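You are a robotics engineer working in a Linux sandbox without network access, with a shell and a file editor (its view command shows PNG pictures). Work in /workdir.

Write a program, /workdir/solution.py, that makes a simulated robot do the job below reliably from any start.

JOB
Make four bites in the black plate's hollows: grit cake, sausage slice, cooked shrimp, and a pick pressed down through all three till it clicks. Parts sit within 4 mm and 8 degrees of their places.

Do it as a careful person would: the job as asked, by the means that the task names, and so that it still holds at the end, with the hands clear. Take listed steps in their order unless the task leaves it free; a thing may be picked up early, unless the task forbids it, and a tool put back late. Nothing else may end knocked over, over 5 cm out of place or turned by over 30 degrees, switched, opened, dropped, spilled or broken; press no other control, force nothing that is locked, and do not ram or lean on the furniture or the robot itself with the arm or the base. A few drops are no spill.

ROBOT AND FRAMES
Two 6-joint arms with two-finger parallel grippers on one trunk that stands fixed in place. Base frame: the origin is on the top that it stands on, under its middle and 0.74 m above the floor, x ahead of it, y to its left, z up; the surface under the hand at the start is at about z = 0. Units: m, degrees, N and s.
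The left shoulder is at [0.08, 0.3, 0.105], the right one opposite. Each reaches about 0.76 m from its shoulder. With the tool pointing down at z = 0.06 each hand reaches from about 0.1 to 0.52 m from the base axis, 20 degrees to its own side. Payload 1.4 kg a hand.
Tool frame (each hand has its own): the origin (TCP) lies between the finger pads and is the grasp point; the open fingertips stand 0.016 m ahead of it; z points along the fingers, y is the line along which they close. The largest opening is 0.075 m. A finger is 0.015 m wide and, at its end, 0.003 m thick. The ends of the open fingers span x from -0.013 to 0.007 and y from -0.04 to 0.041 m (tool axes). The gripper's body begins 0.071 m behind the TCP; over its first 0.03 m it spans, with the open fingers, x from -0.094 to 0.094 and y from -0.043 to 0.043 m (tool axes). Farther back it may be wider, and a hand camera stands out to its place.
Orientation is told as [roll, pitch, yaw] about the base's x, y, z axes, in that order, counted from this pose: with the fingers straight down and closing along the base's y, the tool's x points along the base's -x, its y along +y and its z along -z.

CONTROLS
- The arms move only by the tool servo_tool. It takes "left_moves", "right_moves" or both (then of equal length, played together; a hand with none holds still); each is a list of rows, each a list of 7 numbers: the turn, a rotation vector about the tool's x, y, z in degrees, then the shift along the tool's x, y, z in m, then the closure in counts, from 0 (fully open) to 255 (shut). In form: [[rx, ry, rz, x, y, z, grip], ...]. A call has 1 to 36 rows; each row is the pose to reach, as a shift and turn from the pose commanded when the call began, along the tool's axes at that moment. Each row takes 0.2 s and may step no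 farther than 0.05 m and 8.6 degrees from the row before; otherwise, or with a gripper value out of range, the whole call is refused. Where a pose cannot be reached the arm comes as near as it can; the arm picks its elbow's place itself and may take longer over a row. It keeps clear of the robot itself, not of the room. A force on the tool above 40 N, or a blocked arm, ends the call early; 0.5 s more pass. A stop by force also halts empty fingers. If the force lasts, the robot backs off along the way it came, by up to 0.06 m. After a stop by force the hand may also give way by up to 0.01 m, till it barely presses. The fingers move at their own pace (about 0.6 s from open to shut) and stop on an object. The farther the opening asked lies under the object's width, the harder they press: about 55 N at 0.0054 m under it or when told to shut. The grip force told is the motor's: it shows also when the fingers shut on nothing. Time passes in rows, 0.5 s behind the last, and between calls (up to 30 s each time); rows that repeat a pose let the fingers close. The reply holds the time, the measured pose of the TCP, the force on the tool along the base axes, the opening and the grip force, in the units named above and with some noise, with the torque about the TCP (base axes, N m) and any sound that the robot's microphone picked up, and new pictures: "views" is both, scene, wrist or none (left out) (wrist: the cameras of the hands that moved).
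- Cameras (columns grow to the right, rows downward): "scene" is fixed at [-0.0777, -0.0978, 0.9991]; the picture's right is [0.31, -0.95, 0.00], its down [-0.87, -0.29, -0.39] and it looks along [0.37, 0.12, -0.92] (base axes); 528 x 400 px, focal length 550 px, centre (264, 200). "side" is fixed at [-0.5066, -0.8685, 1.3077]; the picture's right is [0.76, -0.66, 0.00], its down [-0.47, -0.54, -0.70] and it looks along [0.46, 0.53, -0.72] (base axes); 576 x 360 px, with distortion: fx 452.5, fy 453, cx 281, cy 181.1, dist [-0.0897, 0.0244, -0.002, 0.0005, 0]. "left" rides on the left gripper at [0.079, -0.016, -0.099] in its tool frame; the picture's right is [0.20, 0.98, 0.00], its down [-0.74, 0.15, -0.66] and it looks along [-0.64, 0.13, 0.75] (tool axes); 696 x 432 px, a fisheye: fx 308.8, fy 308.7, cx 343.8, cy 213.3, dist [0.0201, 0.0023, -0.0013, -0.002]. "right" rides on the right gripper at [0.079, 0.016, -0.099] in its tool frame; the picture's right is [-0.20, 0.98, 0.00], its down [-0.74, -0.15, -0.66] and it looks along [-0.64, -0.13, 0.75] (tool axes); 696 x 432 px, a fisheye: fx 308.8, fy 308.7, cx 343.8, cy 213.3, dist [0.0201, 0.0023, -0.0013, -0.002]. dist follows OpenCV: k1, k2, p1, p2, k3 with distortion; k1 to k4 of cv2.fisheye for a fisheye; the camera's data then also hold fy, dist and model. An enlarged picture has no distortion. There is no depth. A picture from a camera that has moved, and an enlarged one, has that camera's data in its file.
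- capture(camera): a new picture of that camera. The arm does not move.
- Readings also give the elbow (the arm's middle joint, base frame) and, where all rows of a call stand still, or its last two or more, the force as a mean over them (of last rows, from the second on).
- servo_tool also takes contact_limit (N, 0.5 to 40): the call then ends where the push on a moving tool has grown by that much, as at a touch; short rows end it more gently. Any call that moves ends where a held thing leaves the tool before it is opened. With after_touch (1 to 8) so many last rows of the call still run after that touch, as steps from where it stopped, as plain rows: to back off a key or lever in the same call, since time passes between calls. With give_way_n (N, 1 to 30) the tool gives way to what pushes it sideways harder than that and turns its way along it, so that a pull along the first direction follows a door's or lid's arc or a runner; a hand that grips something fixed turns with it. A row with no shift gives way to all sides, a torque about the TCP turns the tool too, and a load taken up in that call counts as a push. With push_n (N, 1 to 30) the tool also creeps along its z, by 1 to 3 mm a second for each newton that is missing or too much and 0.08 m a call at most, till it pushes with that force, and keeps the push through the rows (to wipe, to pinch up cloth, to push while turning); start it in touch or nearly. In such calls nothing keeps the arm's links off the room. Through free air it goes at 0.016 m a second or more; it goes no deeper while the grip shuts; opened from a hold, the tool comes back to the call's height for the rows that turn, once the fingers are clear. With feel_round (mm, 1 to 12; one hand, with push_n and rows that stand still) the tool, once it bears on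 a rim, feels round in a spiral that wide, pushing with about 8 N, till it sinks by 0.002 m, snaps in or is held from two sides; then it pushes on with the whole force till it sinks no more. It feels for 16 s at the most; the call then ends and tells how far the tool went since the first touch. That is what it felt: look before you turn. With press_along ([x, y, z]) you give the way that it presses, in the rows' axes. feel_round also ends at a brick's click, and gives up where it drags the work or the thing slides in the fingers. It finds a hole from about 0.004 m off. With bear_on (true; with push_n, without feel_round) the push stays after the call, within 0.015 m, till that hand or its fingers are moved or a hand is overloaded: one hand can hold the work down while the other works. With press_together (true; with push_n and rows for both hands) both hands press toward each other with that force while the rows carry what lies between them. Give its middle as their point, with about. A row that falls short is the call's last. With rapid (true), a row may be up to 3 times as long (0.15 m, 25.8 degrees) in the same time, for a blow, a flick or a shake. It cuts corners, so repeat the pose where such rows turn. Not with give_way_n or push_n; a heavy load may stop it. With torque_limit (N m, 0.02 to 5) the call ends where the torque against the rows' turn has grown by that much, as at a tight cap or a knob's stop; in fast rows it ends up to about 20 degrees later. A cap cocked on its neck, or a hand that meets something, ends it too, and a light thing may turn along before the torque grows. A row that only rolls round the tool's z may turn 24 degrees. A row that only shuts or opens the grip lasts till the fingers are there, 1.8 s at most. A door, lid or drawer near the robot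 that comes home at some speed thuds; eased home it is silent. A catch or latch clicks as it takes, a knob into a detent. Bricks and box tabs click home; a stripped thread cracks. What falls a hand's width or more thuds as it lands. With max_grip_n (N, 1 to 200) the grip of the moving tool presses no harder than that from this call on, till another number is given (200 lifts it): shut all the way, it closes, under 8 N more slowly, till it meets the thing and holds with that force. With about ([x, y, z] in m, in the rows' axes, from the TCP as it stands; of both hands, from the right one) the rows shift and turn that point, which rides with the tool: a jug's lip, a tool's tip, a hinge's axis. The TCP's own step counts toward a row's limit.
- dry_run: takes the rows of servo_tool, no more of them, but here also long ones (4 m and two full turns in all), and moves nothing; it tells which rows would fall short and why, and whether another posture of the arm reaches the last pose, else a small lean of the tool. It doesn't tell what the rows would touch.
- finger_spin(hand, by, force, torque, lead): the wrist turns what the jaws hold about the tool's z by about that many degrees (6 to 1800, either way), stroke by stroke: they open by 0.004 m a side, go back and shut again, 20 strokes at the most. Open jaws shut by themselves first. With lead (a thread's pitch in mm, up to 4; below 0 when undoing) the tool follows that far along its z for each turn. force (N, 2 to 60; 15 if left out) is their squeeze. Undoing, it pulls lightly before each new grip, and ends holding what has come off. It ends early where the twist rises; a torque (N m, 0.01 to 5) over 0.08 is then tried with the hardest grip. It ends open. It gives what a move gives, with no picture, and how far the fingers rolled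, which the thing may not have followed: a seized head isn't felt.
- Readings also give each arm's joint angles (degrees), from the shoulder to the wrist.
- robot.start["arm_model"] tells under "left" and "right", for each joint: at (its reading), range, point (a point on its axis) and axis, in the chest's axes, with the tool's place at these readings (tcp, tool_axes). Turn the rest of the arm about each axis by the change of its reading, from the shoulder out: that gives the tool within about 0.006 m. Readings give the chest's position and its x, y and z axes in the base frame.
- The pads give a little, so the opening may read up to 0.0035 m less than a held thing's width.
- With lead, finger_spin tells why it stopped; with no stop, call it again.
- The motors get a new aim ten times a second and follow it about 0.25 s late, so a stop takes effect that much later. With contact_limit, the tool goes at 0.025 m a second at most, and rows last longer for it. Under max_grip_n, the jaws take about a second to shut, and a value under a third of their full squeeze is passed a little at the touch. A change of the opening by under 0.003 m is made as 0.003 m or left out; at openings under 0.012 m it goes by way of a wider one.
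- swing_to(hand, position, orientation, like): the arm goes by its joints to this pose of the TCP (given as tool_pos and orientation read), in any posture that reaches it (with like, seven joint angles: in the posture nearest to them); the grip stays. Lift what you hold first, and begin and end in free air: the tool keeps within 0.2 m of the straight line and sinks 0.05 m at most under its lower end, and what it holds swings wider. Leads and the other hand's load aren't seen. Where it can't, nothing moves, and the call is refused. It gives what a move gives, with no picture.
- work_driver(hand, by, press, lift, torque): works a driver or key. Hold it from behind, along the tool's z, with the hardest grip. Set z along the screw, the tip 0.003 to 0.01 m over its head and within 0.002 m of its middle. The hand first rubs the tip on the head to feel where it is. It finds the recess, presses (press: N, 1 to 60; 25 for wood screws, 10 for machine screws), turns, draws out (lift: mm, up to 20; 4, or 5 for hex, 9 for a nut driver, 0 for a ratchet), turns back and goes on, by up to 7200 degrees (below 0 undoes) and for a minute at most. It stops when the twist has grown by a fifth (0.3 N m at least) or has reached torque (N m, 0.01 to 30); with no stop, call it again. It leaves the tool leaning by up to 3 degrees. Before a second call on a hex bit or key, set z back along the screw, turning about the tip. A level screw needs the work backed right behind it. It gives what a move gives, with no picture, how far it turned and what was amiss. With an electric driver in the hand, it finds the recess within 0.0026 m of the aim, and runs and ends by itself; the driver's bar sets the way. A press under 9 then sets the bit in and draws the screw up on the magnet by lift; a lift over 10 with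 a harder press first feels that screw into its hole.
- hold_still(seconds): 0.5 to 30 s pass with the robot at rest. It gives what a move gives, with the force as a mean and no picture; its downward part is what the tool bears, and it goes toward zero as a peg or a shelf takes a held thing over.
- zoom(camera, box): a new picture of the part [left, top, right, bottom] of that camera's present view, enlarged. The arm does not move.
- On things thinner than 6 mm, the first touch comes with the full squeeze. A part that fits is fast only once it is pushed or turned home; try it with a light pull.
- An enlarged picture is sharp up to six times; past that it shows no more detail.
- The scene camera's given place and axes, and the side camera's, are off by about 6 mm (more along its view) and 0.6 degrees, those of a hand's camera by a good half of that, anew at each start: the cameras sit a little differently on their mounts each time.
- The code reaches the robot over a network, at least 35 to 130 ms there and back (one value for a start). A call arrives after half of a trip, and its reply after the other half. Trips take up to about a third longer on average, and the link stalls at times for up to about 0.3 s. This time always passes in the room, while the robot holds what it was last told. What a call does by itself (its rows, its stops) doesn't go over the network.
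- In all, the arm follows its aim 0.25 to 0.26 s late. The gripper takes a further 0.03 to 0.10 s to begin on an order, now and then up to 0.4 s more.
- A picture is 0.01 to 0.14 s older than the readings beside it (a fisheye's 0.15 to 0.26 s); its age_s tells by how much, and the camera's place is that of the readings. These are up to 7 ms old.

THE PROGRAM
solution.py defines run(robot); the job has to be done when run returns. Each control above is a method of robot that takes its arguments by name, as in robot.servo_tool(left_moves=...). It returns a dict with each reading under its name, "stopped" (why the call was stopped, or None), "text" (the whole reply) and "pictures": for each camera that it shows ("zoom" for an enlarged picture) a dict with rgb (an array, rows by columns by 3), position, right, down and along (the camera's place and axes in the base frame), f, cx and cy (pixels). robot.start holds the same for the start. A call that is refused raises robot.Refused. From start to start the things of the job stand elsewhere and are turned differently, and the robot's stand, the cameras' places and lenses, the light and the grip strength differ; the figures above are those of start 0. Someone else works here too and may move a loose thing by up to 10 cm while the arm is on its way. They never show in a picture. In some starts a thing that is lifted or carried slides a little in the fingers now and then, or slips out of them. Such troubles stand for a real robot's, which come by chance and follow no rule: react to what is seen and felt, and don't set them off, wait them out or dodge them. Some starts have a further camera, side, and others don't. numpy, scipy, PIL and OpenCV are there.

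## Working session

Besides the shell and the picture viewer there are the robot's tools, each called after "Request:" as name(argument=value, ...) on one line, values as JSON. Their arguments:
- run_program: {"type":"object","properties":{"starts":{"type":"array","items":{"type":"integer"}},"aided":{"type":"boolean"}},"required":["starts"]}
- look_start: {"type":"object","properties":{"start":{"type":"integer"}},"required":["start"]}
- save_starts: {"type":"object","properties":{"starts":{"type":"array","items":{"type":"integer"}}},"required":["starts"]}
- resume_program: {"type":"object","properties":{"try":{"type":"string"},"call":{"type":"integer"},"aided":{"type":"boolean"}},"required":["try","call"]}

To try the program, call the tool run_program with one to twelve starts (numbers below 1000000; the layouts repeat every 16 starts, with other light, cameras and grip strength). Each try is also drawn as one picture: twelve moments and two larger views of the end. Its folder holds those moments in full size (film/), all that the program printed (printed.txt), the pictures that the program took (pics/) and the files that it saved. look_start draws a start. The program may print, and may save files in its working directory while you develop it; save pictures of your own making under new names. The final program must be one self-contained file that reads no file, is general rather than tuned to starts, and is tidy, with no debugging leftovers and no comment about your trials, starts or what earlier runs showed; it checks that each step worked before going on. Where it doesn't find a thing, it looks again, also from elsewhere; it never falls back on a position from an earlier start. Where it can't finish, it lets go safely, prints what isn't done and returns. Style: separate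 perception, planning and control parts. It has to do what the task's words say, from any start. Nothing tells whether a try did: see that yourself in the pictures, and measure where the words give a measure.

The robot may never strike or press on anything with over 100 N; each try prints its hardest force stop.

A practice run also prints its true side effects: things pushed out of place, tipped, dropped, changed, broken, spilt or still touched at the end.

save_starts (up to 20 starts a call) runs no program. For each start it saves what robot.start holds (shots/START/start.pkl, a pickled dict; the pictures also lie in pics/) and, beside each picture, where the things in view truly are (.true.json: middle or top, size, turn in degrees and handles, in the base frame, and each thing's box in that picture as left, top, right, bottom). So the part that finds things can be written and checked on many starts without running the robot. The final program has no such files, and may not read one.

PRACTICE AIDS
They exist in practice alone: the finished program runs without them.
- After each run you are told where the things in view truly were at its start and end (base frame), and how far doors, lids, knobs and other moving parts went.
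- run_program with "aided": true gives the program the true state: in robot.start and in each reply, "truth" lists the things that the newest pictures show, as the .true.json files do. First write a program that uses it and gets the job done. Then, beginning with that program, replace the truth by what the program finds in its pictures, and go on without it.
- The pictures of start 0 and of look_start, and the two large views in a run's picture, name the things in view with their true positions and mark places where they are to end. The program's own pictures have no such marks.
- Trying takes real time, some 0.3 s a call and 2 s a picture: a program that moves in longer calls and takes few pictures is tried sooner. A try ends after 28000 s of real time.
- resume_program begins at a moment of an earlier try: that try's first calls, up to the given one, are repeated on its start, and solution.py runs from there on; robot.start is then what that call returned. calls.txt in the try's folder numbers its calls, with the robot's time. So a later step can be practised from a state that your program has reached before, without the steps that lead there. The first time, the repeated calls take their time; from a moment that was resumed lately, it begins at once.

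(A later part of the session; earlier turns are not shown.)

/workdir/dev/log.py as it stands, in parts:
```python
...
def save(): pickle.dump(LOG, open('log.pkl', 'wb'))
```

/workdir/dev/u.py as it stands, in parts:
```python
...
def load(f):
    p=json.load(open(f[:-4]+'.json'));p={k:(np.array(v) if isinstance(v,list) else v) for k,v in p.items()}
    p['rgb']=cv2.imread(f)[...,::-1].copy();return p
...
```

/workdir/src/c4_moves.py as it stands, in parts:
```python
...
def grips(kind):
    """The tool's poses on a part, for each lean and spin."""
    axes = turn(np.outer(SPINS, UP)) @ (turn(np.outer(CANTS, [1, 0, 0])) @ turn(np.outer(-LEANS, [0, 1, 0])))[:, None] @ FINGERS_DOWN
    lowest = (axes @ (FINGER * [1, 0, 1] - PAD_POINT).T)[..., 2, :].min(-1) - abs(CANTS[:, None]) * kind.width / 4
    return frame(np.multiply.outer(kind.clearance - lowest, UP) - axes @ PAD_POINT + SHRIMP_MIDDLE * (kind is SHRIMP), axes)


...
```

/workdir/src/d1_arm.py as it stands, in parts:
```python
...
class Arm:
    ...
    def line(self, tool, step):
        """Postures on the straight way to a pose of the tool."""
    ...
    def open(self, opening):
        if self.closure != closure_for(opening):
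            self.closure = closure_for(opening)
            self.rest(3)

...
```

Request:
resume_program(try="042_start1", call=269)

```text
start 1: the program ran to its end; ended at 546 s after 170 calls; force stops 0; side effects: none; picture: runs/043_start1/film.png
truly, at the start (base frame, m): long stoneware plate middle [0.271, -0.075, 0.006], turned -92.0 degrees; grit cake middle [0.065, 0.146, 0.01], turned -45.0 degrees; sausage slice middle [0.392, 0.276, 0.005], turned -129.0 degrees; cooked shrimp middle [0.406, 0.034, 0.011], turned -75.0 degrees; grit cake middle [0.284, 0.254, 0.01], turned 34.0 degrees; sausage slice middle [0.477, 0.253, 0.005], turned -11.0 degrees; cooked shrimp middle [0.415, -0.044, 0.011], turned 15.0 degrees; grit cake middle [0.405, 0.159, 0.01], turned 113.0 degrees; sausage slice middle [0.13, -0.066, 0.005], turned -106.0 degrees; cooked shrimp middle [0.421, -0.12, 0.011], turned 130.0 degrees; grit cake middle [0.137, 0.037, 0.01], turned -50.0 degrees; sausage slice middle [0.137, -0.161, 0.005], turned -157.0 degrees; cooked shrimp middle [0.428, -0.198, 0.011], turned -155.0 degrees; bamboo pick middle [0.245, -0.339, 0.044], turned -98.0 degrees; bamboo pick middle [0.291, -0.345, 0.044], turned -98.0 degrees; bamboo pick middle [0.337, -0.352, 0.044], turned -98.0 degrees
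truly, at the end (base frame, m): long stoneware plate middle [0.271, -0.075, 0.006], turned -92.0 degrees; grit cake middle [0.273, -0.037, 0.017], turned -53.0 degrees; sausage slice middle [0.392, 0.276, 0.005], turned -129.0 degrees; cooked shrimp middle [0.406, 0.034, 0.011], turned -75.0 degrees; grit cake middle [0.275, 0.042, 0.017], turned -9.0 degrees; sausage slice middle [0.477, 0.254, 0.005], turned -17.0 degrees; cooked shrimp middle [0.415, -0.044, 0.011], turned 15.0 degrees; grit cake middle [0.269, -0.115, 0.017], turned 47.0 degrees; sausage slice middle [0.13, -0.066, 0.005], turned -106.0 degrees; cooked shrimp middle [0.421, -0.12, 0.011], turned 130.0 degrees; grit cake middle [0.267, -0.192, 0.017], turned -82.0 degrees; sausage slice middle [0.137, -0.161, 0.005], turned -157.0 degrees; cooked shrimp middle [0.428, -0.198, 0.011], turned -155.0 degrees; bamboo pick middle [0.245, -0.339, 0.044], turned -98.0 degrees; bamboo pick middle [0.291, -0.345, 0.044], turned -98.0 degrees; bamboo pick middle [0.337, -0.352, 0.044], turned -98.0 degrees
start left 0.0568 0.0
38.9/4.5
1.0 99 45.9/0.1 39.2/3.4 39.2/3.4 39.2/2.9
1.0 98 46.2/0.0 39.8/2.6 39.8/2.2 39.8/2.9
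1.0 97 46.8/0.1 38.6/5.1 38.6/5.1 38.6/4.9
1.0 96 46.8/0.1 39.8/1.6 39.8/1.9 39.8/2.0
1.0 95 46.8/0.1 40.0/0.9 40.0/1.5 40.0/1.1
1.0 94 47.0/0.1 40.3/0.8 40.3/1.1 40.3/0.5
1.0 93 47.3/0.0 38.9/4.1 38.9/3.7 38.9/4.4
1.0 92 47.9/0.1 38.6/4.2 38.6/4.5 38.6/4.5
1.0 91 48.7/0.2 39.2/3.1 39.2/2.9 39.2/3.0
1.0 90 48.2/0.0 39.5/1.9 39.5/2.4 39.5/2.0
1.0 89 48.4/0.2 39.2/3.0 39.2/3.4 39.2/3.3
1.0 88 49.0/0.0 39.5/2.2 39.5/2.2 39.5/1.7
1.0 87 49.6/0.0 39.8/1.6 39.8/1.3 39.8/0.7
1.0 86 49.8/0.1 38.6/4.4 38.6/4.4 38.6/4.3
1.0 99 45.4/0.1 39.8/1.2 39.8/0.9 39.8/1.3
1.0 98 45.6/0.2 39.2/2.8 39.2/2.6 39.2/2.9
1.0 97 46.2/0.1 39.5/2.3 39.5/1.8 39.5/1.7
1.0 96 46.5/0.0 39.8/0.9 39.8/1.6 39.8/0.9
1.0 95 46.8/0.0 39.8/0.9 39.8/1.1 39.8/1.2
1.0 94 46.8/0.1 40.0/0.9 40.0/1.0 39.8/0.9
1.0 93 47.9/0.0 38.6/4.2 38.6/4.2 38.6/4.2
1.0 92 47.6/0.0 38.4/4.1 38.4/4.5 38.4/4.7
1.0 91 48.2/0.1 38.9/3.0 38.9/3.2 38.9/2.7
1.0 90 48.7/0.1 39.2/2.2 39.2/2.6 39.2/1.7
1.0 89 49.0/0.0 39.5/1.3 39.5/0.8 39.5/1.1
1.0 88 49.3/0.1 39.5/1.0 39.5/1.3 39.5/1.8
1.0 87 49.6/0.0 39.8/0.8 39.8/0.2 39.8/0.7
1.0 86 49.8/0.0 39.8/0.7 39.8/0.4 39.8/0.6
1.0 99 45.9/0.0 39.2/2.2 39.2/1.3 39.2/1.9
1.0 98 46.2/0.0 39.2/1.0 39.5/1.6 39.5/1.5
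1.0 97 46.5/0.0 38.1/4.6 38.1/3.8 38.1/4.9
1.0 96 47.0/0.1 38.1/4.9 38.1/5.1 38.1/5.0
1.0 95 47.0/0.0 38.6/3.2 38.6/3.8 38.6/4.0
1.0 94 47.6/0.2 38.1/3.8 38.1/4.2 38.1/3.9
1.0 93 47.3/0.0 38.1/5.4 38.1/5.2 38.1/4.7
1.0 92 47.9/0.1 38.6/3.3 38.6/3.2 38.6/3.1
1.0 91 48.4/0.0 38.9/2.0 38.9/2.3 38.9/2.4
1.0 90 49.0/0.1 39.2/1.6 39.2/2.2 39.2/1.0
1.0 89 49.3/0.0 38.1/4.8 38.1/4.5 38.1/4.7
1.0 88 49.0/0.1 37.8/5.3 37.8/5.5 37.8/5.9
1.0 87 49.8/0.0 37.8/5.5 37.8/5.3 37.8/5.7
1.0 86 49.8/0.1 37.8/5.3 37.8/5.6 37.8/5.6
```

Request:
resume_program(try="042_start1", call=298)

```text
start 1: the program ran to its end; ended at 603 s after 170 calls; force stops 0; side effects: bite shrimp3 broken; picture: runs/044_start1/film.png
truly, at the start (base frame, m): long stoneware plate middle [0.271, -0.075, 0.006], turned -92.0 degrees; grit cake middle [0.065, 0.146, 0.01], turned -45.0 degrees; sausage slice middle [0.392, 0.276, 0.005], turned -129.0 degrees; cooked shrimp middle [0.406, 0.034, 0.011], turned -75.0 degrees; grit cake middle [0.284, 0.254, 0.01], turned 34.0 degrees; sausage slice middle [0.477, 0.253, 0.005], turned -11.0 degrees; cooked shrimp middle [0.415, -0.044, 0.011], turned 15.0 degrees; grit cake middle [0.405, 0.159, 0.01], turned 113.0 degrees; sausage slice middle [0.13, -0.066, 0.005], turned -106.0 degrees; cooked shrimp middle [0.421, -0.12, 0.011], turned 130.0 degrees; grit cake middle [0.137, 0.037, 0.01], turned -50.0 degrees; sausage slice middle [0.137, -0.161, 0.005], turned -157.0 degrees; cooked shrimp middle [0.428, -0.198, 0.011], turned -155.0 degrees; bamboo pick middle [0.245, -0.339, 0.044], turned -98.0 degrees; bamboo pick middle [0.291, -0.345, 0.044], turned -98.0 degrees; bamboo pick middle [0.337, -0.352, 0.044], turned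 -98.0 degrees
truly, at the end (base frame, m): long stoneware plate middle [0.271, -0.075, 0.006], turned -92.0 degrees; grit cake middle [0.273, -0.037, 0.017], turned -53.0 degrees; sausage slice middle [0.392, 0.276, 0.005], turned -129.0 degrees; cooked shrimp middle [0.406, 0.033, 0.011], turned -75.0 degrees; grit cake middle [0.275, 0.042, 0.017], turned -9.0 degrees; sausage slice middle [0.275, 0.042, 0.032], turned 170.0 degrees; cooked shrimp middle [0.415, -0.044, 0.011], turned 15.0 degrees; grit cake middle [0.269, -0.115, 0.017], turned 47.0 degrees; sausage slice middle [0.13, -0.066, 0.005], turned -106.0 degrees; cooked shrimp middle [0.421, -0.121, 0.011], turned 130.0 degrees; grit cake middle [0.267, -0.192, 0.017], turned -82.0 degrees; sausage slice middle [0.137, -0.161, 0.005], turned -157.0 degrees; cooked shrimp middle [0.429, -0.198, 0.011], turned -158.0 degrees; bamboo pick middle [0.245, -0.339, 0.044], turned -98.0 degrees; bamboo pick middle [0.291, -0.345, 0.044], turned -98.0 degrees; bamboo pick middle [0.337, -0.352, 0.044], turned -98.0 degrees
start right 0.0557 0.0
36.1/18.0
1.0 108 43.4/0.0 37.8/1.7 37.8/2.0 37.8/1.8
1.0 107 43.7/0.0 37.8/1.6 37.8/1.1 37.8/1.0
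1.0 106 44.0/0.1 38.1/1.0 38.1/1.5 38.1/1.2
1.0 105 44.0/0.1 38.1/1.0 38.1/0.4 38.1/1.0
1.0 104 44.2/0.1 38.4/0.7 38.4/0.6 38.4/0.5
1.0 103 44.2/0.1 38.4/0.2 35.3/6.3 35.6/6.1
1.0 102 45.4/0.1 36.7/1.6 36.7/2.0 36.7/1.8
1.0 101 45.9/0.1 37.0/1.6 37.0/1.0 37.0/1.6
1.0 100 45.9/0.1 36.4/3.1 36.4/3.2 36.4/2.5
1.0 99 45.4/0.1 36.1/3.5 36.1/4.1 36.1/3.6
1.0 98 46.2/0.0 36.4/2.3 36.4/2.9 36.4/2.7
1.0 97 46.5/0.0 36.7/1.6 36.7/1.9 36.7/1.5
1.0 96 46.8/0.2 37.0/0.9 37.0/1.5 37.0/1.4
1.0 95 47.0/0.1 35.8/4.3 35.8/4.9 35.8/4.4
1.0 108 42.8/0.0 36.4/3.0 36.4/3.4 36.4/2.4
1.0 107 43.4/0.1 36.7/1.9 36.7/1.9 36.7/1.7
1.0 106 43.7/0.0 37.0/1.1 37.0/1.6 37.0/1.0
1.0 105 44.0/0.1 37.2/1.8 37.2/0.8 37.2/1.1
1.0 104 44.2/0.1 37.2/1.4 37.2/1.5 37.2/1.2
1.0 103 44.2/0.0 37.5/0.8 37.5/0.0 37.5/0.6
1.0 102 45.4/0.1 36.1/3.0 36.1/3.7 36.1/3.3
1.0 101 45.1/0.1 35.8/4.3 35.8/4.3 35.8/4.4
1.0 100 45.9/0.0 36.4/3.5 36.4/3.3 36.4/3.1
1.0 99 46.5/0.1 36.7/2.5 36.7/1.8 36.7/2.3
1.0 98 45.6/0.1 36.4/3.0 36.4/3.1 36.4/3.4
1.0 97 46.2/0.0 36.7/2.4 36.7/2.3 36.7/2.4
1.0 96 46.5/0.0 34.7/22.3 34.7/6.0 34.7/6.5
1.0 95 46.8/0.0 35.3/3.6 35.3/4.0 35.3/3.8
1.0 108 43.4/0.1 35.0/4.7 35.0/5.0 35.0/4.5
1.0 107 43.1/0.1 35.0/4.8 35.0/5.0 35.0/4.7
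1.0 106 44.0/0.0 35.0/5.0 35.0/5.6 35.0/5.6
1.0 105 44.0/0.0 35.0/5.0 35.0/5.1 35.0/4.9
1.0 104 44.8/0.1 35.3/3.3 35.3/3.9 35.3/2.9
1.0 103 44.5/0.0 35.3/3.7 35.3/4.8 35.3/4.3
1.0 102 45.1/0.1 35.6/2.8 35.6/2.9 35.6/2.6
1.0 101 45.6/0.0 36.1/2.3 36.1/1.7 36.1/1.7
1.0 100 45.9/0.0 36.1/1.6 36.1/1.9 36.1/1.0
1.0 99 46.2/0.0 36.4/1.3 36.4/0.9 36.4/1.1
1.0 98 46.5/0.1 36.7/0.7 36.7/0.7 36.7/0.7
1.0 97 46.5/0.2 35.3/3.9 35.3/4.4 35.3/3.8
1.0 96 47.3/0.0 35.0/5.1 35.0/4.6 35.0/4.4
1.0 95 47.0/0.0 35.0/4.7 35.0/4.9 35.0/5.4
```

```bash
cd /workdir && python - <<'EOF'
import numpy as np
for run in ('044_start1','043_start1'):
    L=[l.split() for l in open(f'runs/{run}/calls.txt')]
    t=np.array([float(l[1]) for l in L]); P=open(f'runs/{run}/printed.txt').read().split('\n')
    t=t[-171:]; d=np.diff(t)
    print(run,len(L),d[0],P[1])
    for i in range(42 if run[:3]=='044' else 14): print(np.round(d[1+4*i:5+4*i],1),P[2+i])
EOF
```

```text
044_start1 468 3.099999999999966 36.1/18.0
[1.2 1.9 0.8 0.7] 1.0 108 43.4/0.0 37.8/1.7 37.8/2.0 37.8/1.8
[1.4 1.9 0.8 0.7] 1.0 107 43.7/0.0 37.8/1.6 37.8/1.1 37.8/1.0
[1.4 2.  0.7 0.8] 1.0 106 44.0/0.1 38.1/1.0 38.1/1.5 38.1/1.2
[1.3 1.8 0.7 0.8] 1.0 105 44.0/0.1 38.1/1.0 38.1/0.4 38.1/1.0
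[1.8 1.7 0.8 0.7] 1.0 104 44.2/0.1 38.4/0.7 38.4/0.6 38.4/0.5
[1.2 2.  1.2 1.4] 1.0 103 44.2/0.1 38.4/0.2 35.3/6.3 35.6/6.1
[1.8 2.2 0.7 0.8] 1.0 102 45.4/0.1 36.7/1.6 36.7/2.0 36.7/1.8
[1.2 2.1 0.8 0.8] 1.0 101 45.9/0.1 37.0/1.6 37.0/1.0 37.0/1.6
[1.3 2.2 0.7 0.8] 1.0 100 45.9/0.1 36.4/3.1 36.4/3.2 36.4/2.5
[1.3 2.2 0.7 0.8] 1.0 99 45.4/0.1 36.1/3.5 36.1/4.1 36.1/3.6
[1.4 2.1 0.8 0.7] 1.0 98 46.2/0.0 36.4/2.3 36.4/2.9 36.4/2.7
[1.4 2.2 0.7 0.8] 1.0 97 46.5/0.0 36.7/1.6 36.7/1.9 36.7/1.5
[1.1 2.2 0.7 0.8] 1.0 96 46.8/0.2 37.0/0.9 37.0/1.5 37.0/1.4
[1.4 2.3 0.7 0.8] 1.0 95 47.0/0.1 35.8/4.3 35.8/4.9 35.8/4.4
[1.3 2.  0.8 0.7] 1.0 108 42.8/0.0 36.4/3.0 36.4/3.4 36.4/2.4
[1.4 1.9 0.8 0.7] 1.0 107 43.4/0.1 36.7/1.9 36.7/1.9 36.7/1.7
[1.4 1.9 0.8 0.7] 1.0 106 43.7/0.0 37.0/1.1 37.0/1.6 37.0/1.0
[1.4 1.9 0.8 0.8] 1.0 105 44.0/0.1 37.2/1.8 37.2/0.8 37.2/1.1
[1.3 2.  0.7 0.8] 1.0 104 44.2/0.1 37.2/1.4 37.2/1.5 37.2/1.2
[1.3 2.  0.8 0.7] 1.0 103 44.2/0.0 37.5/0.8 37.5/0.0 37.5/0.6
[1.3 2.2 0.8 0.7] 1.0 102 45.4/0.1 36.1/3.0 36.1/3.7 36.1/3.3
[1.4 2.1 0.8 0.8] 1.0 101 45.1/0.1 35.8/4.3 35.8/4.3 35.8/4.4
[1.4 2.2 0.8 0.7] 1.0 100 45.9/0.0 36.4/3.5 36.4/3.3 36.4/3.1
[1.4 2.1 0.8 0.7] 1.0 99 46.5/0.1 36.7/2.5 36.7/1.8 36.7/2.3
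[1.4 2.1 0.8 0.8] 1.0 98 45.6/0.1 36.4/3.0 36.4/3.1 36.4/3.4
[1.3 2.2 0.7 0.8] 1.0 97 46.2/0.0 36.7/2.4 36.7/2.3 36.7/2.4
[1.3 2.5 1.3 0.7] 1.0 96 46.5/0.0 34.7/22.3 34.7/6.0 34.7/6.5
[1.2 2.3 0.8 0.8] 1.0 95 46.8/0.0 35.3/3.6 35.3/4.0 35.3/3.8
[1.1 2.2 0.7 0.8] 1.0 108 43.4/0.1 35.0/4.7 35.0/5.0 35.0/4.5
[1.1 2.2 0.7 0.8] 1.0 107 43.1/0.1 35.0/4.8 35.0/5.0 35.0/4.7
[1.3 2.2 0.8 0.7] 1.0 106 44.0/0.0 35.0/5.0 35.0/5.6 35.0/5.6
[1.4 1.9 0.8 0.7] 1.0 105 44.0/0.0 35.0/5.0 35.0/5.1 35.0/4.9
[1.4 2.1 0.8 0.8] 1.0 104 44.8/0.1 35.3/3.3 35.3/3.9 35.3/2.9
[1.4 2.2 0.7 0.8] 1.0 103 44.5/0.0 35.3/3.7 35.3/4.8 35.3/4.3
[1.3 2.2 0.7 0.8] 1.0 102 45.1/0.1 35.6/2.8 35.6/2.9 35.6/2.6
[1.4 2.1 0.8 0.7] 1.0 101 45.6/0.0 36.1/2.3 36.1/1.7 36.1/1.7
[1.4 2.4 0.7 0.8] 1.0 100 45.9/0.0 36.1/1.6 36.1/1.9 36.1/1.0
[1.3 2.2 0.7 0.8] 1.0 99 46.2/0.0 36.4/1.3 36.4/0.9 36.4/1.1
[1.3 2.2 0.7 0.8] 1.0 98 46.5/0.1 36.7/0.7 36.7/0.7 36.7/0.7
[1.4 2.3 0.8 0.7] 1.0 97 46.5/0.2 35.3/3.9 35.3/4.4 35.3/3.8
[1.4 2.3 0.9 0.7] 1.0 96 47.3/0.0 35.0/5.1 35.0/4.6 35.0/4.4
[1.4 2.3 0.8 0.7] 1.0 95 47.0/0.0 35.0/4.7 35.0/4.9 35.0/5.4
043_start1 439 2.6000000000000227 38.9/4.5
[1.3 2.  0.8 0.7] 1.0 99 45.9/0.1 39.2/3.4 39.2/3.4 39.2/2.9
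[1.4 1.9 0.8 0.7] 1.0 98 46.2/0.0 39.8/2.6 39.8/2.2 39.8/2.9
[1.2 1.9 0.8 0.8] 1.0 97 46.8/0.1 38.6/5.1 38.6/5.1 38.6/4.9
[1.1 2.  0.7 0.8] 1.0 96 46.8/0.1 39.8/1.6 39.8/1.9 39.8/2.0
[1.3 2.  0.7 0.8] 1.0 95 46.8/0.1 40.0/0.9 40.0/1.5 40.0/1.1
[1.4 2.  0.8 0.7] 1.0 94 47.0/0.1 40.3/0.8 40.3/1.1 40.3/0.5
[1.4 2.1 0.8 0.7] 1.0 93 47.3/0.0 38.9/4.1 38.9/3.7 38.9/4.4
[1.2 2.1 0.8 0.7] 1.0 92 47.9/0.1 38.6/4.2 38.6/4.5 38.6/4.5
[1.2 2.2 0.7 0.8] 1.0 91 48.7/0.2 39.2/3.1 39.2/2.9 39.2/3.0
[1.3 2.  0.7 0.8] 1.0 90 48.2/0.0 39.5/1.9 39.5/2.4 39.5/2.0
[1.3 2.2 0.8 0.7] 1.0 89 48.4/0.2 39.2/3.0 39.2/3.4 39.2/3.3
[1.4 2.3 0.8 0.7] 1.0 88 49.0/0.0 39.5/2.2 39.5/2.2 39.5/1.7
[1.4 2.1 0.8 0.7] 1.0 87 49.6/0.0 39.8/1.6 39.8/1.3 39.8/0.7
[1.4 2.4 0.7 0.8] 1.0 86 49.8/0.1 38.6/4.4 38.6/4.4 38.6/4.3
```

```bash
cd /workdir && cat tmp/slides.py; python tmp/slides.py 032 | cut -c1-220 | head -30; python tmp/slides.py 042 | cut -c1-220 | head -30; python tmp/slides.py 02 | cut -c1-220 | head -30
```

```text
import sys,re,glob,pickle
for pat in sys.argv[1:]:
  for run in sorted(glob.glob(f'/workdir/runs/{pat}*')):
    try: L={e['n']:e.get('opening') for e in pickle.load(open(run+'/log.pkl','rb')) if e['tag']=='held'}
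    except Exception: L={}
    takes=0;out=[];shut=None
    for l in open(run+'/trace.txt'):
        if ' shut ' in l: takes+=1;shut=float(l.split()[3])
        m=re.search(r'held (\w+) d\(tool\) \[(.*?)\]',l)
        if m:
            d=list(map(float,m[2].split()));n=int(l.split()[0]);o=L.get(n) or 0
            if max(map(abs,d[:3]))>2.5 or max(map(abs,d[3:]))>5 or abs(o-shut)>0.001: out.append('   '+l.strip()[:150]+' open %.4f/%.4f'%(o,shut))
        if 'left the tool' in l or 'NOWAY' in l: out.append('   '+l.strip()[:110])
    print(run.split('/')[-1],'takes',takes);print('\n'.join(out[:12]))
032_start10 takes 12
   215 325 SETBACK the left arm stopped: stopped in row 4 (left hand): the held thing left the tool; the commande
   387 562 SETBACK the left arm stopped: stopped in row 3 (left hand): the held thing left the tool; the commande
032_start11 takes 10
   251 357   held pick d(tool) [2.8 -0.1 -1.1 0.2 2.9 -0.1] sup 0.91 tilt 2.7 grip 37.3 vs true [-1.7 -1.7 0.6] tilt 3 open 0.0127/0.0127
   304 440   held saus d(tool) [0.3 0.2 1.0 -0.0 0.0 0.0] sup 0.87 tilt 0.4 grip 4.8 vs true [0.2 -0.0 -1.1] tilt 1 open 0.0382/0.0393
   323 472 NOWAY the right arm would meet the robot's body
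   327 474 NOWAY the right arm would meet the robot's body
   331 476 NOWAY the right arm would meet the robot's body
   335 479 NOWAY the right arm would meet the robot's body
   339 482 NOWAY the right arm would meet the robot's body
   343 485 NOWAY the right arm would meet the robot's body
   347 488 NOWAY the right arm would meet the robot's body
   351 491 NOWAY the right arm would meet the robot's body
   355 493 NOWAY the right arm would meet the robot's body
   359 496 NOWAY the right arm would meet the robot's body
032_start13 takes 18
   255 394   held pick d(tool) [2.9 0.8 -0.5 -0.8 2.7 0.2] sup 0.90 tilt 2.7 grip 33.4 vs true [-0.3 -0.4 0.7] tilt 3 open 0.0125/0.0125
   346 525   held shri d(tool) [0.4 -0.5 -0.8 4.1 -0.1 14.8] sup 0.65 tilt 0.6 grip 3.8 vs true [0.1 -0.1 1.9] tilt 0 yaw -15 open 0.0386/0.0386
   346 525 NOWAY the shrimp cannot be left as it is held
   349 527   held shri d(tool) [-0.6 0.8 0.9 -3.9 0.6 -15.0] sup 0.61 tilt 1.3 grip 3.8 vs true [-0.0 0.9 0.5] tilt 1 yaw 0 open 0.0386/0.0386
   397 612 NOWAY the sausage slice of bite 2 has moved
032_start14 takes 16
   452 722   held pick d(tool) [3.4 0.4 -1.1 -0.3 3.3 0.1] sup 0.91 tilt 3.3 grip 36.0 vs true [112.0 57.9 47.8] tilt 0 open 0.0128/0.0128
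032_start15 takes 19
   720 728 NOWAY the left arm would meet the robot's body
   724 730 NOWAY the left arm would meet the robot's body
   728 733 NOWAY the left arm would meet the robot's body
   732 736 NOWAY the left arm would meet the robot's body
   736 738 NOWAY the left arm would meet the robot's body
042_start0 takes 25
   372 509 NOWAY the left arm would meet the robot's body
   380 509 NOWAY the left arm has no free way
   384 514 NOWAY the left arm would meet the robot's body
   476 657 NOWAY the grit cake of bite 4 has moved
   696 1003   held pick d(tool) [-3.5 0.4 1.0 -0.6 -3.0 0.2] sup 0.91 tilt 3.1 grip 36.2 vs true [-1.3 0.7 0.9] tilt 3 open 0.0125/0.0125
   726 1046   held pick d(tool) [-4.6 0.2 0.6 -0.4 -3.9 0.1] sup 0.82 tilt 3.9 grip 37.0 vs true [-1.6 0.2 0.1] tilt 3 open 0.0125/0.0125
042_start1 takes 25
   227 270 NOWAY the grit cake cannot be left as it is held
   328 439   held pick d(tool) [3.3 -0.2 0.3 -0.2 2.8 0.0] sup 0.91 tilt 3.2 grip 35.5 vs true [-1.2 -0.6 -0.2] tilt 3 open 0.0126/0.0126
   766 939   held pick d(tool) [3.0 0.5 -0.3 -0.2 2.8 0.1] sup 0.78 tilt 2.8 grip 35.6 vs true [-2.0 0.3 1.4] tilt 3 open 0.0126/0.0126
   795 981   held pick d(tool) [3.7 -0.1 -0.2 0.0 3.3 -0.0] sup 0.91 tilt 3.3 grip 36.0 vs true [7.6 92.0 54.7] tilt 3 open 0.0126/0.0126
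   824 1022   held pick d(tool) [2.9 -0.2 0.2 -0.0 2.6 0.0] sup 0.90 tilt 2.4 grip 35.8 vs true [-1.5 -0.1 -0.0] tilt 3 open 0.0126/0.0126
042_start10 takes 28
   193 282 NOWAY the grit cake cannot be left as it is held
   723 1047   held shri d(tool) [-0.1 0.6 -0.2 -6.3 1.0 -11.0] sup 0.56 tilt 0.9 grip 3.3 vs true [0.0 -0.5 1.7] tilt 1 yaw 14 open 0.0354/0.0353
   820 1198   held pick d(tool) [3.5 -0.8 0.1 0.5 3.1 -0.1] sup 0.89 tilt 3.1 grip 35.9 vs true [0.6 -1.3 0.1] tilt 3 open 0.0126/0.0127
   850 1241   held pick d(tool) [3.5 -0.4 -0.2 0.5 3.2 -0.1] sup 0.90 tilt 3.1 grip 32.3 vs true [-0.4 -2.5 0.3] tilt 3 open 0.0126/0.0126
   881 1288   held pick d(tool) [3.4 0.2 -1.4 -0.1 3.4 0.0] sup 0.91 tilt 3.2 grip 35.5 vs true [56.5 161.3 50.8] tilt 0 open 0.0126/0.0126
042_start11 takes 10
   166 237 NOWAY the grit cake cannot be left as it is held
   265 396   held pick d(tool) [2.9 0.5 -0.4 -0.7 2.7 0.2] sup 0.91 tilt 3.0 grip 37.9 vs true [-4.4 45.4 55.0] tilt 3 open 0.0126/0.0126
   338 515 NOWAY the right arm would meet the robot's body
   342 517 NOWAY the right arm would meet the robot's body
   346 520 NOWAY the right arm would meet the robot's body
   350 523 NOWAY the right arm would meet the robot's body
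   354 526 NOWAY the right arm would meet the robot's body
   358 529 NOWAY the right arm would meet the robot's body
   362 532 NOWAY the right arm would meet the robot's body
   366 535 NOWAY the right arm would meet the robot's body
020_start0 takes 17
   164 133   held grit d(tool) [-5.2 -0.4 5.9 -0.7 -2.4 0.1] sup 0.67 tilt 2.3 vs true [1.7 5.4 -5.4] tilt 0 open 0.0000/0.0449
   166 137   held grit d(tool) [-1.1 -0.3 0.9 0.0 -1.4 -0.0] sup 0.66 tilt 1.8 vs true [-3.6 4.3 -5.3] tilt 2 open 0.0000/0.0449
   183 166   held grit d(tool) [-4.7 -0.5 5.7 -0.1 -3.1 0.0] sup 0.68 tilt 2.6 vs true [-2.0 3.2 -4.2] tilt 0 open 0.0000/0.0449
   185 167   held grit d(tool) [-1.4 -0.2 1.4 0.0 -0.9 -0.0] sup 0.68 tilt 1.0 vs true [-2.1 4.0 -5.0] tilt 2 open 0.0000/0.0449
   202 195   held grit d(tool) [-4.6 -0.5 5.7 -0.0 -2.4 0.0] sup 0.68 tilt 2.0 vs true [-1.6 2.4 -3.3] tilt 0 open 0.0000/0.0446
   204 196   held grit d(tool) [-1.7 -0.2 1.8 0.0 -1.1 -0.0] sup 0.65 tilt 1.0 vs true [-2.9 3.3 -4.0] tilt 2 open 0.0000/0.0446
   217 217   held grit d(tool) [-3.5 -0.7 4.9 -0.1 2.5 0.0] sup 0.66 tilt 2.8 vs true [-1.4 3.1 -2.1] tilt 6 open 0.0000/0.0436
   219 219   held grit d(tool) [-1.0 -0.3 1.2 0.2 -0.5 -0.0] sup 0.67 tilt 0.5 vs true [-2.7 4.8 -3.9] tilt 3 open 0.0000/0.0436
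   234 243   held grit d(tool) [-4.3 -0.3 5.7 -0.3 -2.7 0.0] sup 0.68 tilt 2.3 vs true [-2.6 2.3 -3.8] tilt 0 open 0.0000/0.0442
   236 245   held grit d(tool) [-1.3 -0.3 1.3 0.0 -0.8 -0.0] sup 0.66 tilt 0.6 vs true [-2.6 3.0 -3.7] tilt 3 open 0.0000/0.0442
   252 271   held grit d(tool) [-4.4 -0.5 5.7 -0.2 -2.4 0.0] sup 0.67 tilt 2.2 vs true [-1.8 2.6 -3.7] tilt 0 open 0.0000/0.0442
   254 273   held grit d(tool) [-1.3 -0.2 1.5 0.1 -0.7 -0.0] sup 0.67 tilt 0.3 vs true [-2.2 2.8 -3.1] tilt 3 open 0.0000/0.0442Traceback (most recent call last):
  File "/workdir/tmp/slides.py", line 7, in <module>
    for l in open(run+'/trace.txt'):
             ~~~~^^^^^^^^^^^^^^^^^^
FileNotFoundError: [Errno 2] No such file or directory: '/workdir/runs/021_start0/trace.txt'
```

```bash
cd /workdir && grep -E "^(24[0-9]|25[0-2]) " runs/042_start1/trace.txt | cut -c1-100; sed -n '243,250p' runs/042_start1/calls.txt | tr '\n' ';'
cat > solution.py <<'EOF'
import numpy as np
def run(robot):
    s=robot.start;arm=min(('left','right'),key=lambda a:s[a+'_tool_pos'][2])
    o=s[arm+'_opening'];print('start',arm,o,s[arm+'_grasp_force'])
    C=lambda o:int(round((0.075-o)/0.075*255))
    def go(n,c,**k):
        r=robot.servo_tool(**{arm+'_moves':[[0,0,0,0,0,0,c]]*n},**k)
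        go.o=r[arm+'_opening'];go.f=r[arm+'_grasp_force']
        return '%.1f/%.1f%s'%(go.o*1e3,go.f,'!' if r['stopped'] else '')
    cake=o>0.06
    W,K=(0.046,900) if cake else (0.0392,2400)
    for lim in ((2.0,2.5,3.0) if cake else (1.0,1.0)):
        for d in (0,0,0,0.5,-0.5,1,-1,1.5,-1.5,2):
            w=W+d*1e-3;out=[lim,d];go(1,C(W+0.018))
            for _ in range(5):
                out+=['|',go(1,C(w+0.0092))[:4],go(1,255,max_grip_n=lim)]
                f=go.f
                if f>1.5:
                    out.append(go(1,255,max_grip_n=1.0));f=(f+go.f)/2
                    if f>2.7: break
                w=go.o-(3.7-f)/K
            print(*out)
    go(3,C(W+0.018))
EOF
```

```text
243 292   measure grit [0.397 0.148 0.000] d [-0.3 -0.3 -0.1 -0.0] sup 0.91 cand 0.00 vs true [-1.2 
243 292 LEFT LOOSE grit cake 2 [-278.7 123.5 1.3] 
245 295   settle [-1.2 0.6 -1.0 0.1 0.3 -0.0] calls 1
246 297   settle [-0.0 0.8 -0.1 0.1 0.1 0.1] calls 1
248 300   shut 0.0468 2.7 N
252 304   held grit d(tool) [-0.1 -0.1 0.7 0.0 0.0 -0.0] sup 0.91 tilt 0.3 grip 2.8 vs true [-1.0 -1
243 292.2 s zoom;244 292.3 s dry_run;245 294.7 s servo_tool;246 296.7 s servo_tool;247 299.5 s servo_tool;248 300.3 s servo_tool;249 301.4 s hold_still;250 302.4 s hold_still;
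```

Request:
resume_program(try="042_start1", call=269)

```text
start 1: the program ran to its end; ended at 434 s after 94 calls; force stops 0; side effects: none; picture: runs/045_start1/film.png
truly, at the start (base frame, m): long stoneware plate middle [0.271, -0.075, 0.006], turned -92.0 degrees; grit cake middle [0.065, 0.146, 0.01], turned -45.0 degrees; sausage slice middle [0.392, 0.276, 0.005], turned -129.0 degrees; cooked shrimp middle [0.406, 0.034, 0.011], turned -75.0 degrees; grit cake middle [0.284, 0.254, 0.01], turned 34.0 degrees; sausage slice middle [0.477, 0.253, 0.005], turned -11.0 degrees; cooked shrimp middle [0.415, -0.044, 0.011], turned 15.0 degrees; grit cake middle [0.405, 0.159, 0.01], turned 113.0 degrees; sausage slice middle [0.13, -0.066, 0.005], turned -106.0 degrees; cooked shrimp middle [0.421, -0.12, 0.011], turned 130.0 degrees; grit cake middle [0.137, 0.037, 0.01], turned -50.0 degrees; sausage slice middle [0.137, -0.161, 0.005], turned -157.0 degrees; cooked shrimp middle [0.428, -0.198, 0.011], turned -155.0 degrees; bamboo pick middle [0.245, -0.339, 0.044], turned -98.0 degrees; bamboo pick middle [0.291, -0.345, 0.044], turned -98.0 degrees; bamboo pick middle [0.337, -0.352, 0.044], turned -98.0 degrees
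truly, at the end (base frame, m): long stoneware plate middle [0.271, -0.075, 0.006], turned -92.0 degrees; grit cake middle [0.273, -0.037, 0.017], turned -53.0 degrees; sausage slice middle [0.392, 0.276, 0.005], turned -129.0 degrees; cooked shrimp middle [0.406, 0.034, 0.011], turned -75.0 degrees; grit cake middle [0.275, 0.042, 0.017], turned -9.0 degrees; sausage slice middle [0.477, 0.253, 0.005], turned -17.0 degrees; cooked shrimp middle [0.415, -0.044, 0.011], turned 15.0 degrees; grit cake middle [0.269, -0.115, 0.017], turned 47.0 degrees; sausage slice middle [0.13, -0.066, 0.005], turned -106.0 degrees; cooked shrimp middle [0.421, -0.12, 0.011], turned 130.0 degrees; grit cake middle [0.267, -0.192, 0.017], turned -82.0 degrees; sausage slice middle [0.137, -0.161, 0.005], turned -157.0 degrees; cooked shrimp middle [0.428, -0.198, 0.011], turned -155.0 degrees; bamboo pick middle [0.245, -0.339, 0.044], turned -98.0 degrees; bamboo pick middle [0.291, -0.345, 0.044], turned -98.0 degrees; bamboo pick middle [0.337, -0.352, 0.044], turned -98.0 degrees
start left 0.0568 0.0
1.0 0 | 46.8 38.6/5.0 38.9/5.0
1.0 0 | 46.8 38.9/20.3 37.8/6.4
1.0 0 | 46.8 40.0/0.6 | 47.9 38.6/3.9 38.6/3.8
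1.0 0.5 | 46.8 39.8/1.4 | 47.9 38.6/4.3 38.6/3.9
1.0 -0.5 | 47.6 38.9/2.8 38.9/2.5 | 47.9 38.6/3.4 38.6/4.0
1.0 1 | 47.6 38.4/4.2 38.4/3.7
1.0 -1 | 47.3 38.9/2.9 38.9/3.4
1.0 1.5 | 49.8 37.0/15.4 37.2/6.4
1.0 -1.5 | 47.3 38.6/2.7 38.6/1.5 | 46.5 37.5/5.2 37.5/4.6
1.0 2 | 48.7 38.9/1.6 38.9/1.4 | 46.8 37.5/5.0 37.5/5.0
1.0 0 | 46.5 38.1/2.4 38.1/3.6
1.0 0 | 47.3 37.8/4.2 37.8/3.9
1.0 0 | 46.8 37.5/5.1 37.5/4.5
1.0 0.5 | 47.6 38.1/3.2 38.1/2.9
1.0 -0.5 | 47.0 37.8/4.3 37.8/4.4
1.0 1 | 49.8 37.5/4.8 37.5/4.5
1.0 -1 | 46.5 37.5/5.2 37.5/5.2
1.0 1.5 | 50.4 38.1/3.6 38.1/3.7
1.0 -1.5 | 47.0 37.8/4.4 37.8/4.1
1.0 2 | 49.8 38.1/3.5 38.1/3.9
```

Request:
resume_program(try="042_start1", call=298)

```text
start 1: the program ran to its end; ended at 530 s after 137 calls; force stops 0; side effects: none; picture: runs/046_start1/film.png
truly, at the start (base frame, m): long stoneware plate middle [0.271, -0.075, 0.006], turned -92.0 degrees; grit cake middle [0.065, 0.146, 0.01], turned -45.0 degrees; sausage slice middle [0.392, 0.276, 0.005], turned -129.0 degrees; cooked shrimp middle [0.406, 0.034, 0.011], turned -75.0 degrees; grit cake middle [0.284, 0.254, 0.01], turned 34.0 degrees; sausage slice middle [0.477, 0.253, 0.005], turned -11.0 degrees; cooked shrimp middle [0.415, -0.044, 0.011], turned 15.0 degrees; grit cake middle [0.405, 0.159, 0.01], turned 113.0 degrees; sausage slice middle [0.13, -0.066, 0.005], turned -106.0 degrees; cooked shrimp middle [0.421, -0.12, 0.011], turned 130.0 degrees; grit cake middle [0.137, 0.037, 0.01], turned -50.0 degrees; sausage slice middle [0.137, -0.161, 0.005], turned -157.0 degrees; cooked shrimp middle [0.428, -0.198, 0.011], turned -155.0 degrees; bamboo pick middle [0.245, -0.339, 0.044], turned -98.0 degrees; bamboo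 pick middle [0.291, -0.345, 0.044], turned -98.0 degrees; bamboo pick middle [0.337, -0.352, 0.044], turned -98.0 degrees
truly, at the end (base frame, m): long stoneware plate middle [0.271, -0.075, 0.006], turned -92.0 degrees; grit cake middle [0.273, -0.037, 0.017], turned -53.0 degrees; sausage slice middle [0.392, 0.276, 0.005], turned -129.0 degrees; cooked shrimp middle [0.405, 0.022, 0.011], turned -75.0 degrees; grit cake middle [0.275, 0.042, 0.017], turned -9.0 degrees; sausage slice middle [0.275, 0.042, 0.032], turned 170.0 degrees; cooked shrimp middle [0.413, -0.055, 0.011], turned 15.0 degrees; grit cake middle [0.269, -0.115, 0.017], turned 47.0 degrees; sausage slice middle [0.13, -0.066, 0.005], turned -106.0 degrees; cooked shrimp middle [0.419, -0.132, 0.011], turned 130.0 degrees; grit cake middle [0.267, -0.192, 0.017], turned -82.0 degrees; sausage slice middle [0.137, -0.161, 0.005], turned -157.0 degrees; cooked shrimp middle [0.429, -0.199, 0.011], turned -161.0 degrees; bamboo pick middle [0.245, -0.339, 0.044], turned -98.0 degrees; bamboo pick middle [0.291, -0.345, 0.044], turned -98.0 degrees; bamboo pick middle [0.337, -0.352, 0.044], turned -98.0 degrees
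start right 0.0557 0.0
1.0 0 | 48.7 40.0/1.9 40.0/1.6 | 49.0 40.3/2.0 40.3/1.6 | 49.3 40.3/1.3 | 48.4 39.8/2.1 39.8/2.3 | 48.7 40.0/1.9 40.0/1.4
1.0 0 | 47.9 39.5/3.0 39.5/2.8
1.0 0 | 48.4 39.8/2.3 39.8/1.7 | 47.6 39.2/3.2 39.2/3.2
1.0 0.5 | 48.2 39.5/2.0 39.5/1.8 | 47.6 39.2/3.2 39.2/3.4
1.0 -0.5 | 48.2 39.5/2.6 39.5/2.3 | 48.4 39.8/2.1 39.8/2.0 | 47.9 39.2/2.4 39.2/3.0 | 48.2 39.8/2.1 39.8/2.4 | 48.7 39.8/1.8 39.8/2.0
1.0 1 | 47.9 39.5/3.0 39.5/2.3 | 48.2 39.8/2.0 39.8/2.1 | 48.7 40.0/1.7 40.0/1.5 | 47.9 39.5/2.7 39.5/2.4 | 48.4 39.8/1.7 39.8/2.0
1.0 -1 | 47.9 38.6/5.0 38.6/4.5
1.0 1.5 | 50.7 39.2/3.3 39.2/3.2
1.0 -1.5 | 45.1 38.9/4.3 38.9/4.1
1.0 2 | 50.7 38.6/5.0 38.6/4.4
1.0 0 | 47.6 38.4/9.0 36.1/6.3
1.0 0 | 48.2 37.0/4.2 37.0/4.2
1.0 0 | 47.9 36.7/4.8 36.7/4.6
1.0 0.5 | 47.6 36.7/5.5 36.7/6.1
1.0 -0.5 | 47.6 36.7/5.6 36.7/5.1
1.0 1 | 47.6 37.5/2.3 37.5/1.9 | 46.5 37.8/2.2 37.8/1.9 | 45.6 37.2/3.1 37.2/3.3
1.0 -1 | 45.1 37.0/3.9 37.0/3.8
1.0 1.5 | 49.8 38.1/1.2 | 46.2 37.5/2.4 37.5/2.2 | 46.5 37.0/3.5 37.0/3.5
1.0 -1.5 | 45.1 38.4/0.5 | 46.2 37.0/4.4 37.0/3.8
1.0 2 | 50.1 38.1/1.5 | 46.2 37.0/4.1 37.0/4.1
```

```bash
cd /workdir && cat > solution.py <<'EOF'
import numpy as np
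def run(robot):
    s=robot.start;arm=min(('left','right'),key=lambda a:s[a+'_tool_pos'][2])
    C=lambda o:int(round((0.075-o/1e3)/0.075*255))
    def go(n,c,**k):
        r=robot.servo_tool(**{arm+'_moves':[[0,0,0,0,0,0,c]]*n},**k)
        go.dt=r['clock']-go.t;go.t=r['clock']
        return r[arm+'_opening']*1e3,r[arm+'_grasp_force']
    go.t=0;rng=np.random.default_rng(1);c=40.7;out=[]
    for i in range(240):
        n=(1,6)[i%2]
        o0,_=go(1,C(c+rng.uniform(5.5,9)));o1,f1=go(n,255,max_grip_n=1.0);dt=go.dt;o2,f2=go(1,255)
        out.append((n,o0,o1,f1,o2,f2,c,dt,go.dt))
        if f1>6.2 or f2>6.0 or o1-o2>0.7: print(i,n,'start-c %.1f first %.1f/%.1f then %.1f/%.1f c %.1f dt %.1f %.1f'%(o0-c,o1,f1,o2,f2,c,dt,go.dt));c=o2+f2/2.4
        else: c+=0.4*(o2+(f1+f2)/2/2.4-c)
    np.save('grips.npy',out);go(3,C(50))
EOF
```

```text
(no output)
```

Request:
resume_program(try="042_start1", call=298)

```text
start 1: the program ran to its end; ended at 1234 s after 721 calls; force stops 0; side effects: bite shrimp3 broken; picture: runs/047_start1/film.png
truly, at the start (base frame, m): long stoneware plate middle [0.271, -0.075, 0.006], turned -92.0 degrees; grit cake middle [0.065, 0.146, 0.01], turned -45.0 degrees; sausage slice middle [0.392, 0.276, 0.005], turned -129.0 degrees; cooked shrimp middle [0.406, 0.034, 0.011], turned -75.0 degrees; grit cake middle [0.284, 0.254, 0.01], turned 34.0 degrees; sausage slice middle [0.477, 0.253, 0.005], turned -11.0 degrees; cooked shrimp middle [0.415, -0.044, 0.011], turned 15.0 degrees; grit cake middle [0.405, 0.159, 0.01], turned 113.0 degrees; sausage slice middle [0.13, -0.066, 0.005], turned -106.0 degrees; cooked shrimp middle [0.421, -0.12, 0.011], turned 130.0 degrees; grit cake middle [0.137, 0.037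, 0.01], turned -50.0 degrees; sausage slice middle [0.137, -0.161, 0.005], turned -157.0 degrees; cooked shrimp middle [0.428, -0.198, 0.011], turned -155.0 degrees; bamboo pick middle [0.245, -0.339, 0.044], turned -98.0 degrees; bamboo pick middle [0.291, -0.345, 0.044], turned -98.0 degrees; bamboo pick middle [0.337, -0.352, 0.044], turned -98.0 degrees
truly, at the end (base frame, m): long stoneware plate middle [0.271, -0.075, 0.006], turned -92.0 degrees; grit cake middle [0.273, -0.037, 0.017], turned -53.0 degrees; sausage slice middle [0.392, 0.276, 0.005], turned -129.0 degrees; cooked shrimp middle [0.406, 0.034, 0.011], turned -75.0 degrees; grit cake middle [0.275, 0.042, 0.017], turned -9.0 degrees; sausage slice middle [0.275, 0.042, 0.032], turned 170.0 degrees; cooked shrimp middle [0.415, -0.044, 0.011], turned 15.0 degrees; grit cake middle [0.269, -0.115, 0.017], turned 47.0 degrees; sausage slice middle [0.13, -0.066, 0.005], turned -106.0 degrees; cooked shrimp middle [0.422, -0.12, 0.011], turned 130.0 degrees; grit cake middle [0.267, -0.192, 0.017], turned -82.0 degrees; sausage slice middle [0.137, -0.161, 0.005], turned -157.0 degrees; cooked shrimp middle [0.433, -0.2, 0.011], turned -161.0 degrees; bamboo pick middle [0.245, -0.339, 0.044], turned -98.0 degrees; bamboo pick middle [0.291, -0.345, 0.044], turned -98.0 degrees; bamboo pick middle [0.337, -0.352, 0.044], turned -98.0 degrees
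0 1 start-c 6.1 first 40.9/0.6 then 35.8/20.4 c 40.7 dt 1.2 1.3
28 1 start-c 6.1 first 35.8/8.3 then 35.6/5.8 c 38.4 dt 1.2 1.2
52 1 start-c 6.0 first 35.6/9.7 then 34.7/7.5 c 37.7 dt 1.1 1.3
55 6 start-c 5.4 first 33.6/17.0 then 34.2/6.5 c 37.4 dt 2.5 0.9
69 6 start-c 8.8 first 34.2/6.5 then 34.2/6.4 c 36.6 dt 2.4 0.7
70 1 start-c 6.2 first 34.7/14.1 then 32.2/9.8 c 36.9 dt 1.1 1.3
88 1 start-c 6.8 first 33.9/5.7 then 32.8/8.1 c 35.8 dt 1.2 1.2
110 1 start-c 6.6 first 33.0/13.0 then 32.8/6.4 c 35.1 dt 1.2 1.2
151 6 start-c 6.9 first 32.8/5.7 then 32.8/6.2 c 34.8 dt 2.2 0.7
157 6 start-c 6.8 first 32.5/6.7 then 32.8/5.5 c 34.9 dt 2.7 0.7
158 1 start-c 6.6 first 32.5/9.5 then 32.5/6.8 c 35.1 dt 1.2 1.2
181 6 start-c 7.0 first 32.5/7.0 then 32.5/6.4 c 34.7 dt 2.7 1.3
182 1 start-c 6.2 first 32.2/8.9 then 32.5/7.0 c 35.2 dt 1.2 1.3
195 6 start-c 6.6 first 34.4/1.0 then 31.9/7.6 c 34.6 dt 2.2 1.3
216 1 start-c 5.7 first 34.4/0.7 then 31.4/5.8 c 34.6 dt 1.0 1.4
218 1 start-c 7.2 first 31.9/9.2 then 32.2/6.6 c 34.0 dt 1.2 1.3
238 1 start-c 9.0 first 31.9/8.6 then 32.2/6.3 c 34.4 dt 1.4 1.3
```

```bash
cd /workdir && python - <<'EOF'
import numpy as np, matplotlib
EOF
python - <<'EOF'
import numpy as np,cv2
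a=np.load('/workdir/runs/047_start1/grips.npy')
im=np.full((500,1000,3),255,np.uint8)
for k,n in enumerate((1,6)):
    for x in np.arange(5,10.1,1): cv2.line(im,(int(k*500+(x-4.5)*80),0),(int(k*500+(x-4.5)*80),500),(220,220,220));cv2.putText(im,'%d'%x,(int(k*500+(x-4.5)*80),495),0,.5,(0,0,0))
    for y in range(8): cv2.line(im,(0,470-y*60),(1000,470-y*60),(220,220,220));cv2.putText(im,'%d'%y,(2,470-y*60),0,.5,(0,0,0))
    for r in a[a[:,0]==n]:
        ev=r[3]>6.2 or r[5]>6 or r[2]-r[4]>.7
        cv2.circle(im,(int(k*500+(r[1]-r[6]-4.5)*80),int(470-min(7.5,(r[5]+min(r[3],6.5))/2)*60)),3,(0,0,255) if ev else (200,0,0),-1)
cv2.imwrite('/workdir/tmp/a.png',im)
EOF
```

```text
Traceback (most recent call last):
  File "<stdin>", line 1, in <module>
ModuleNotFoundError: No module named 'matplotlib'
```

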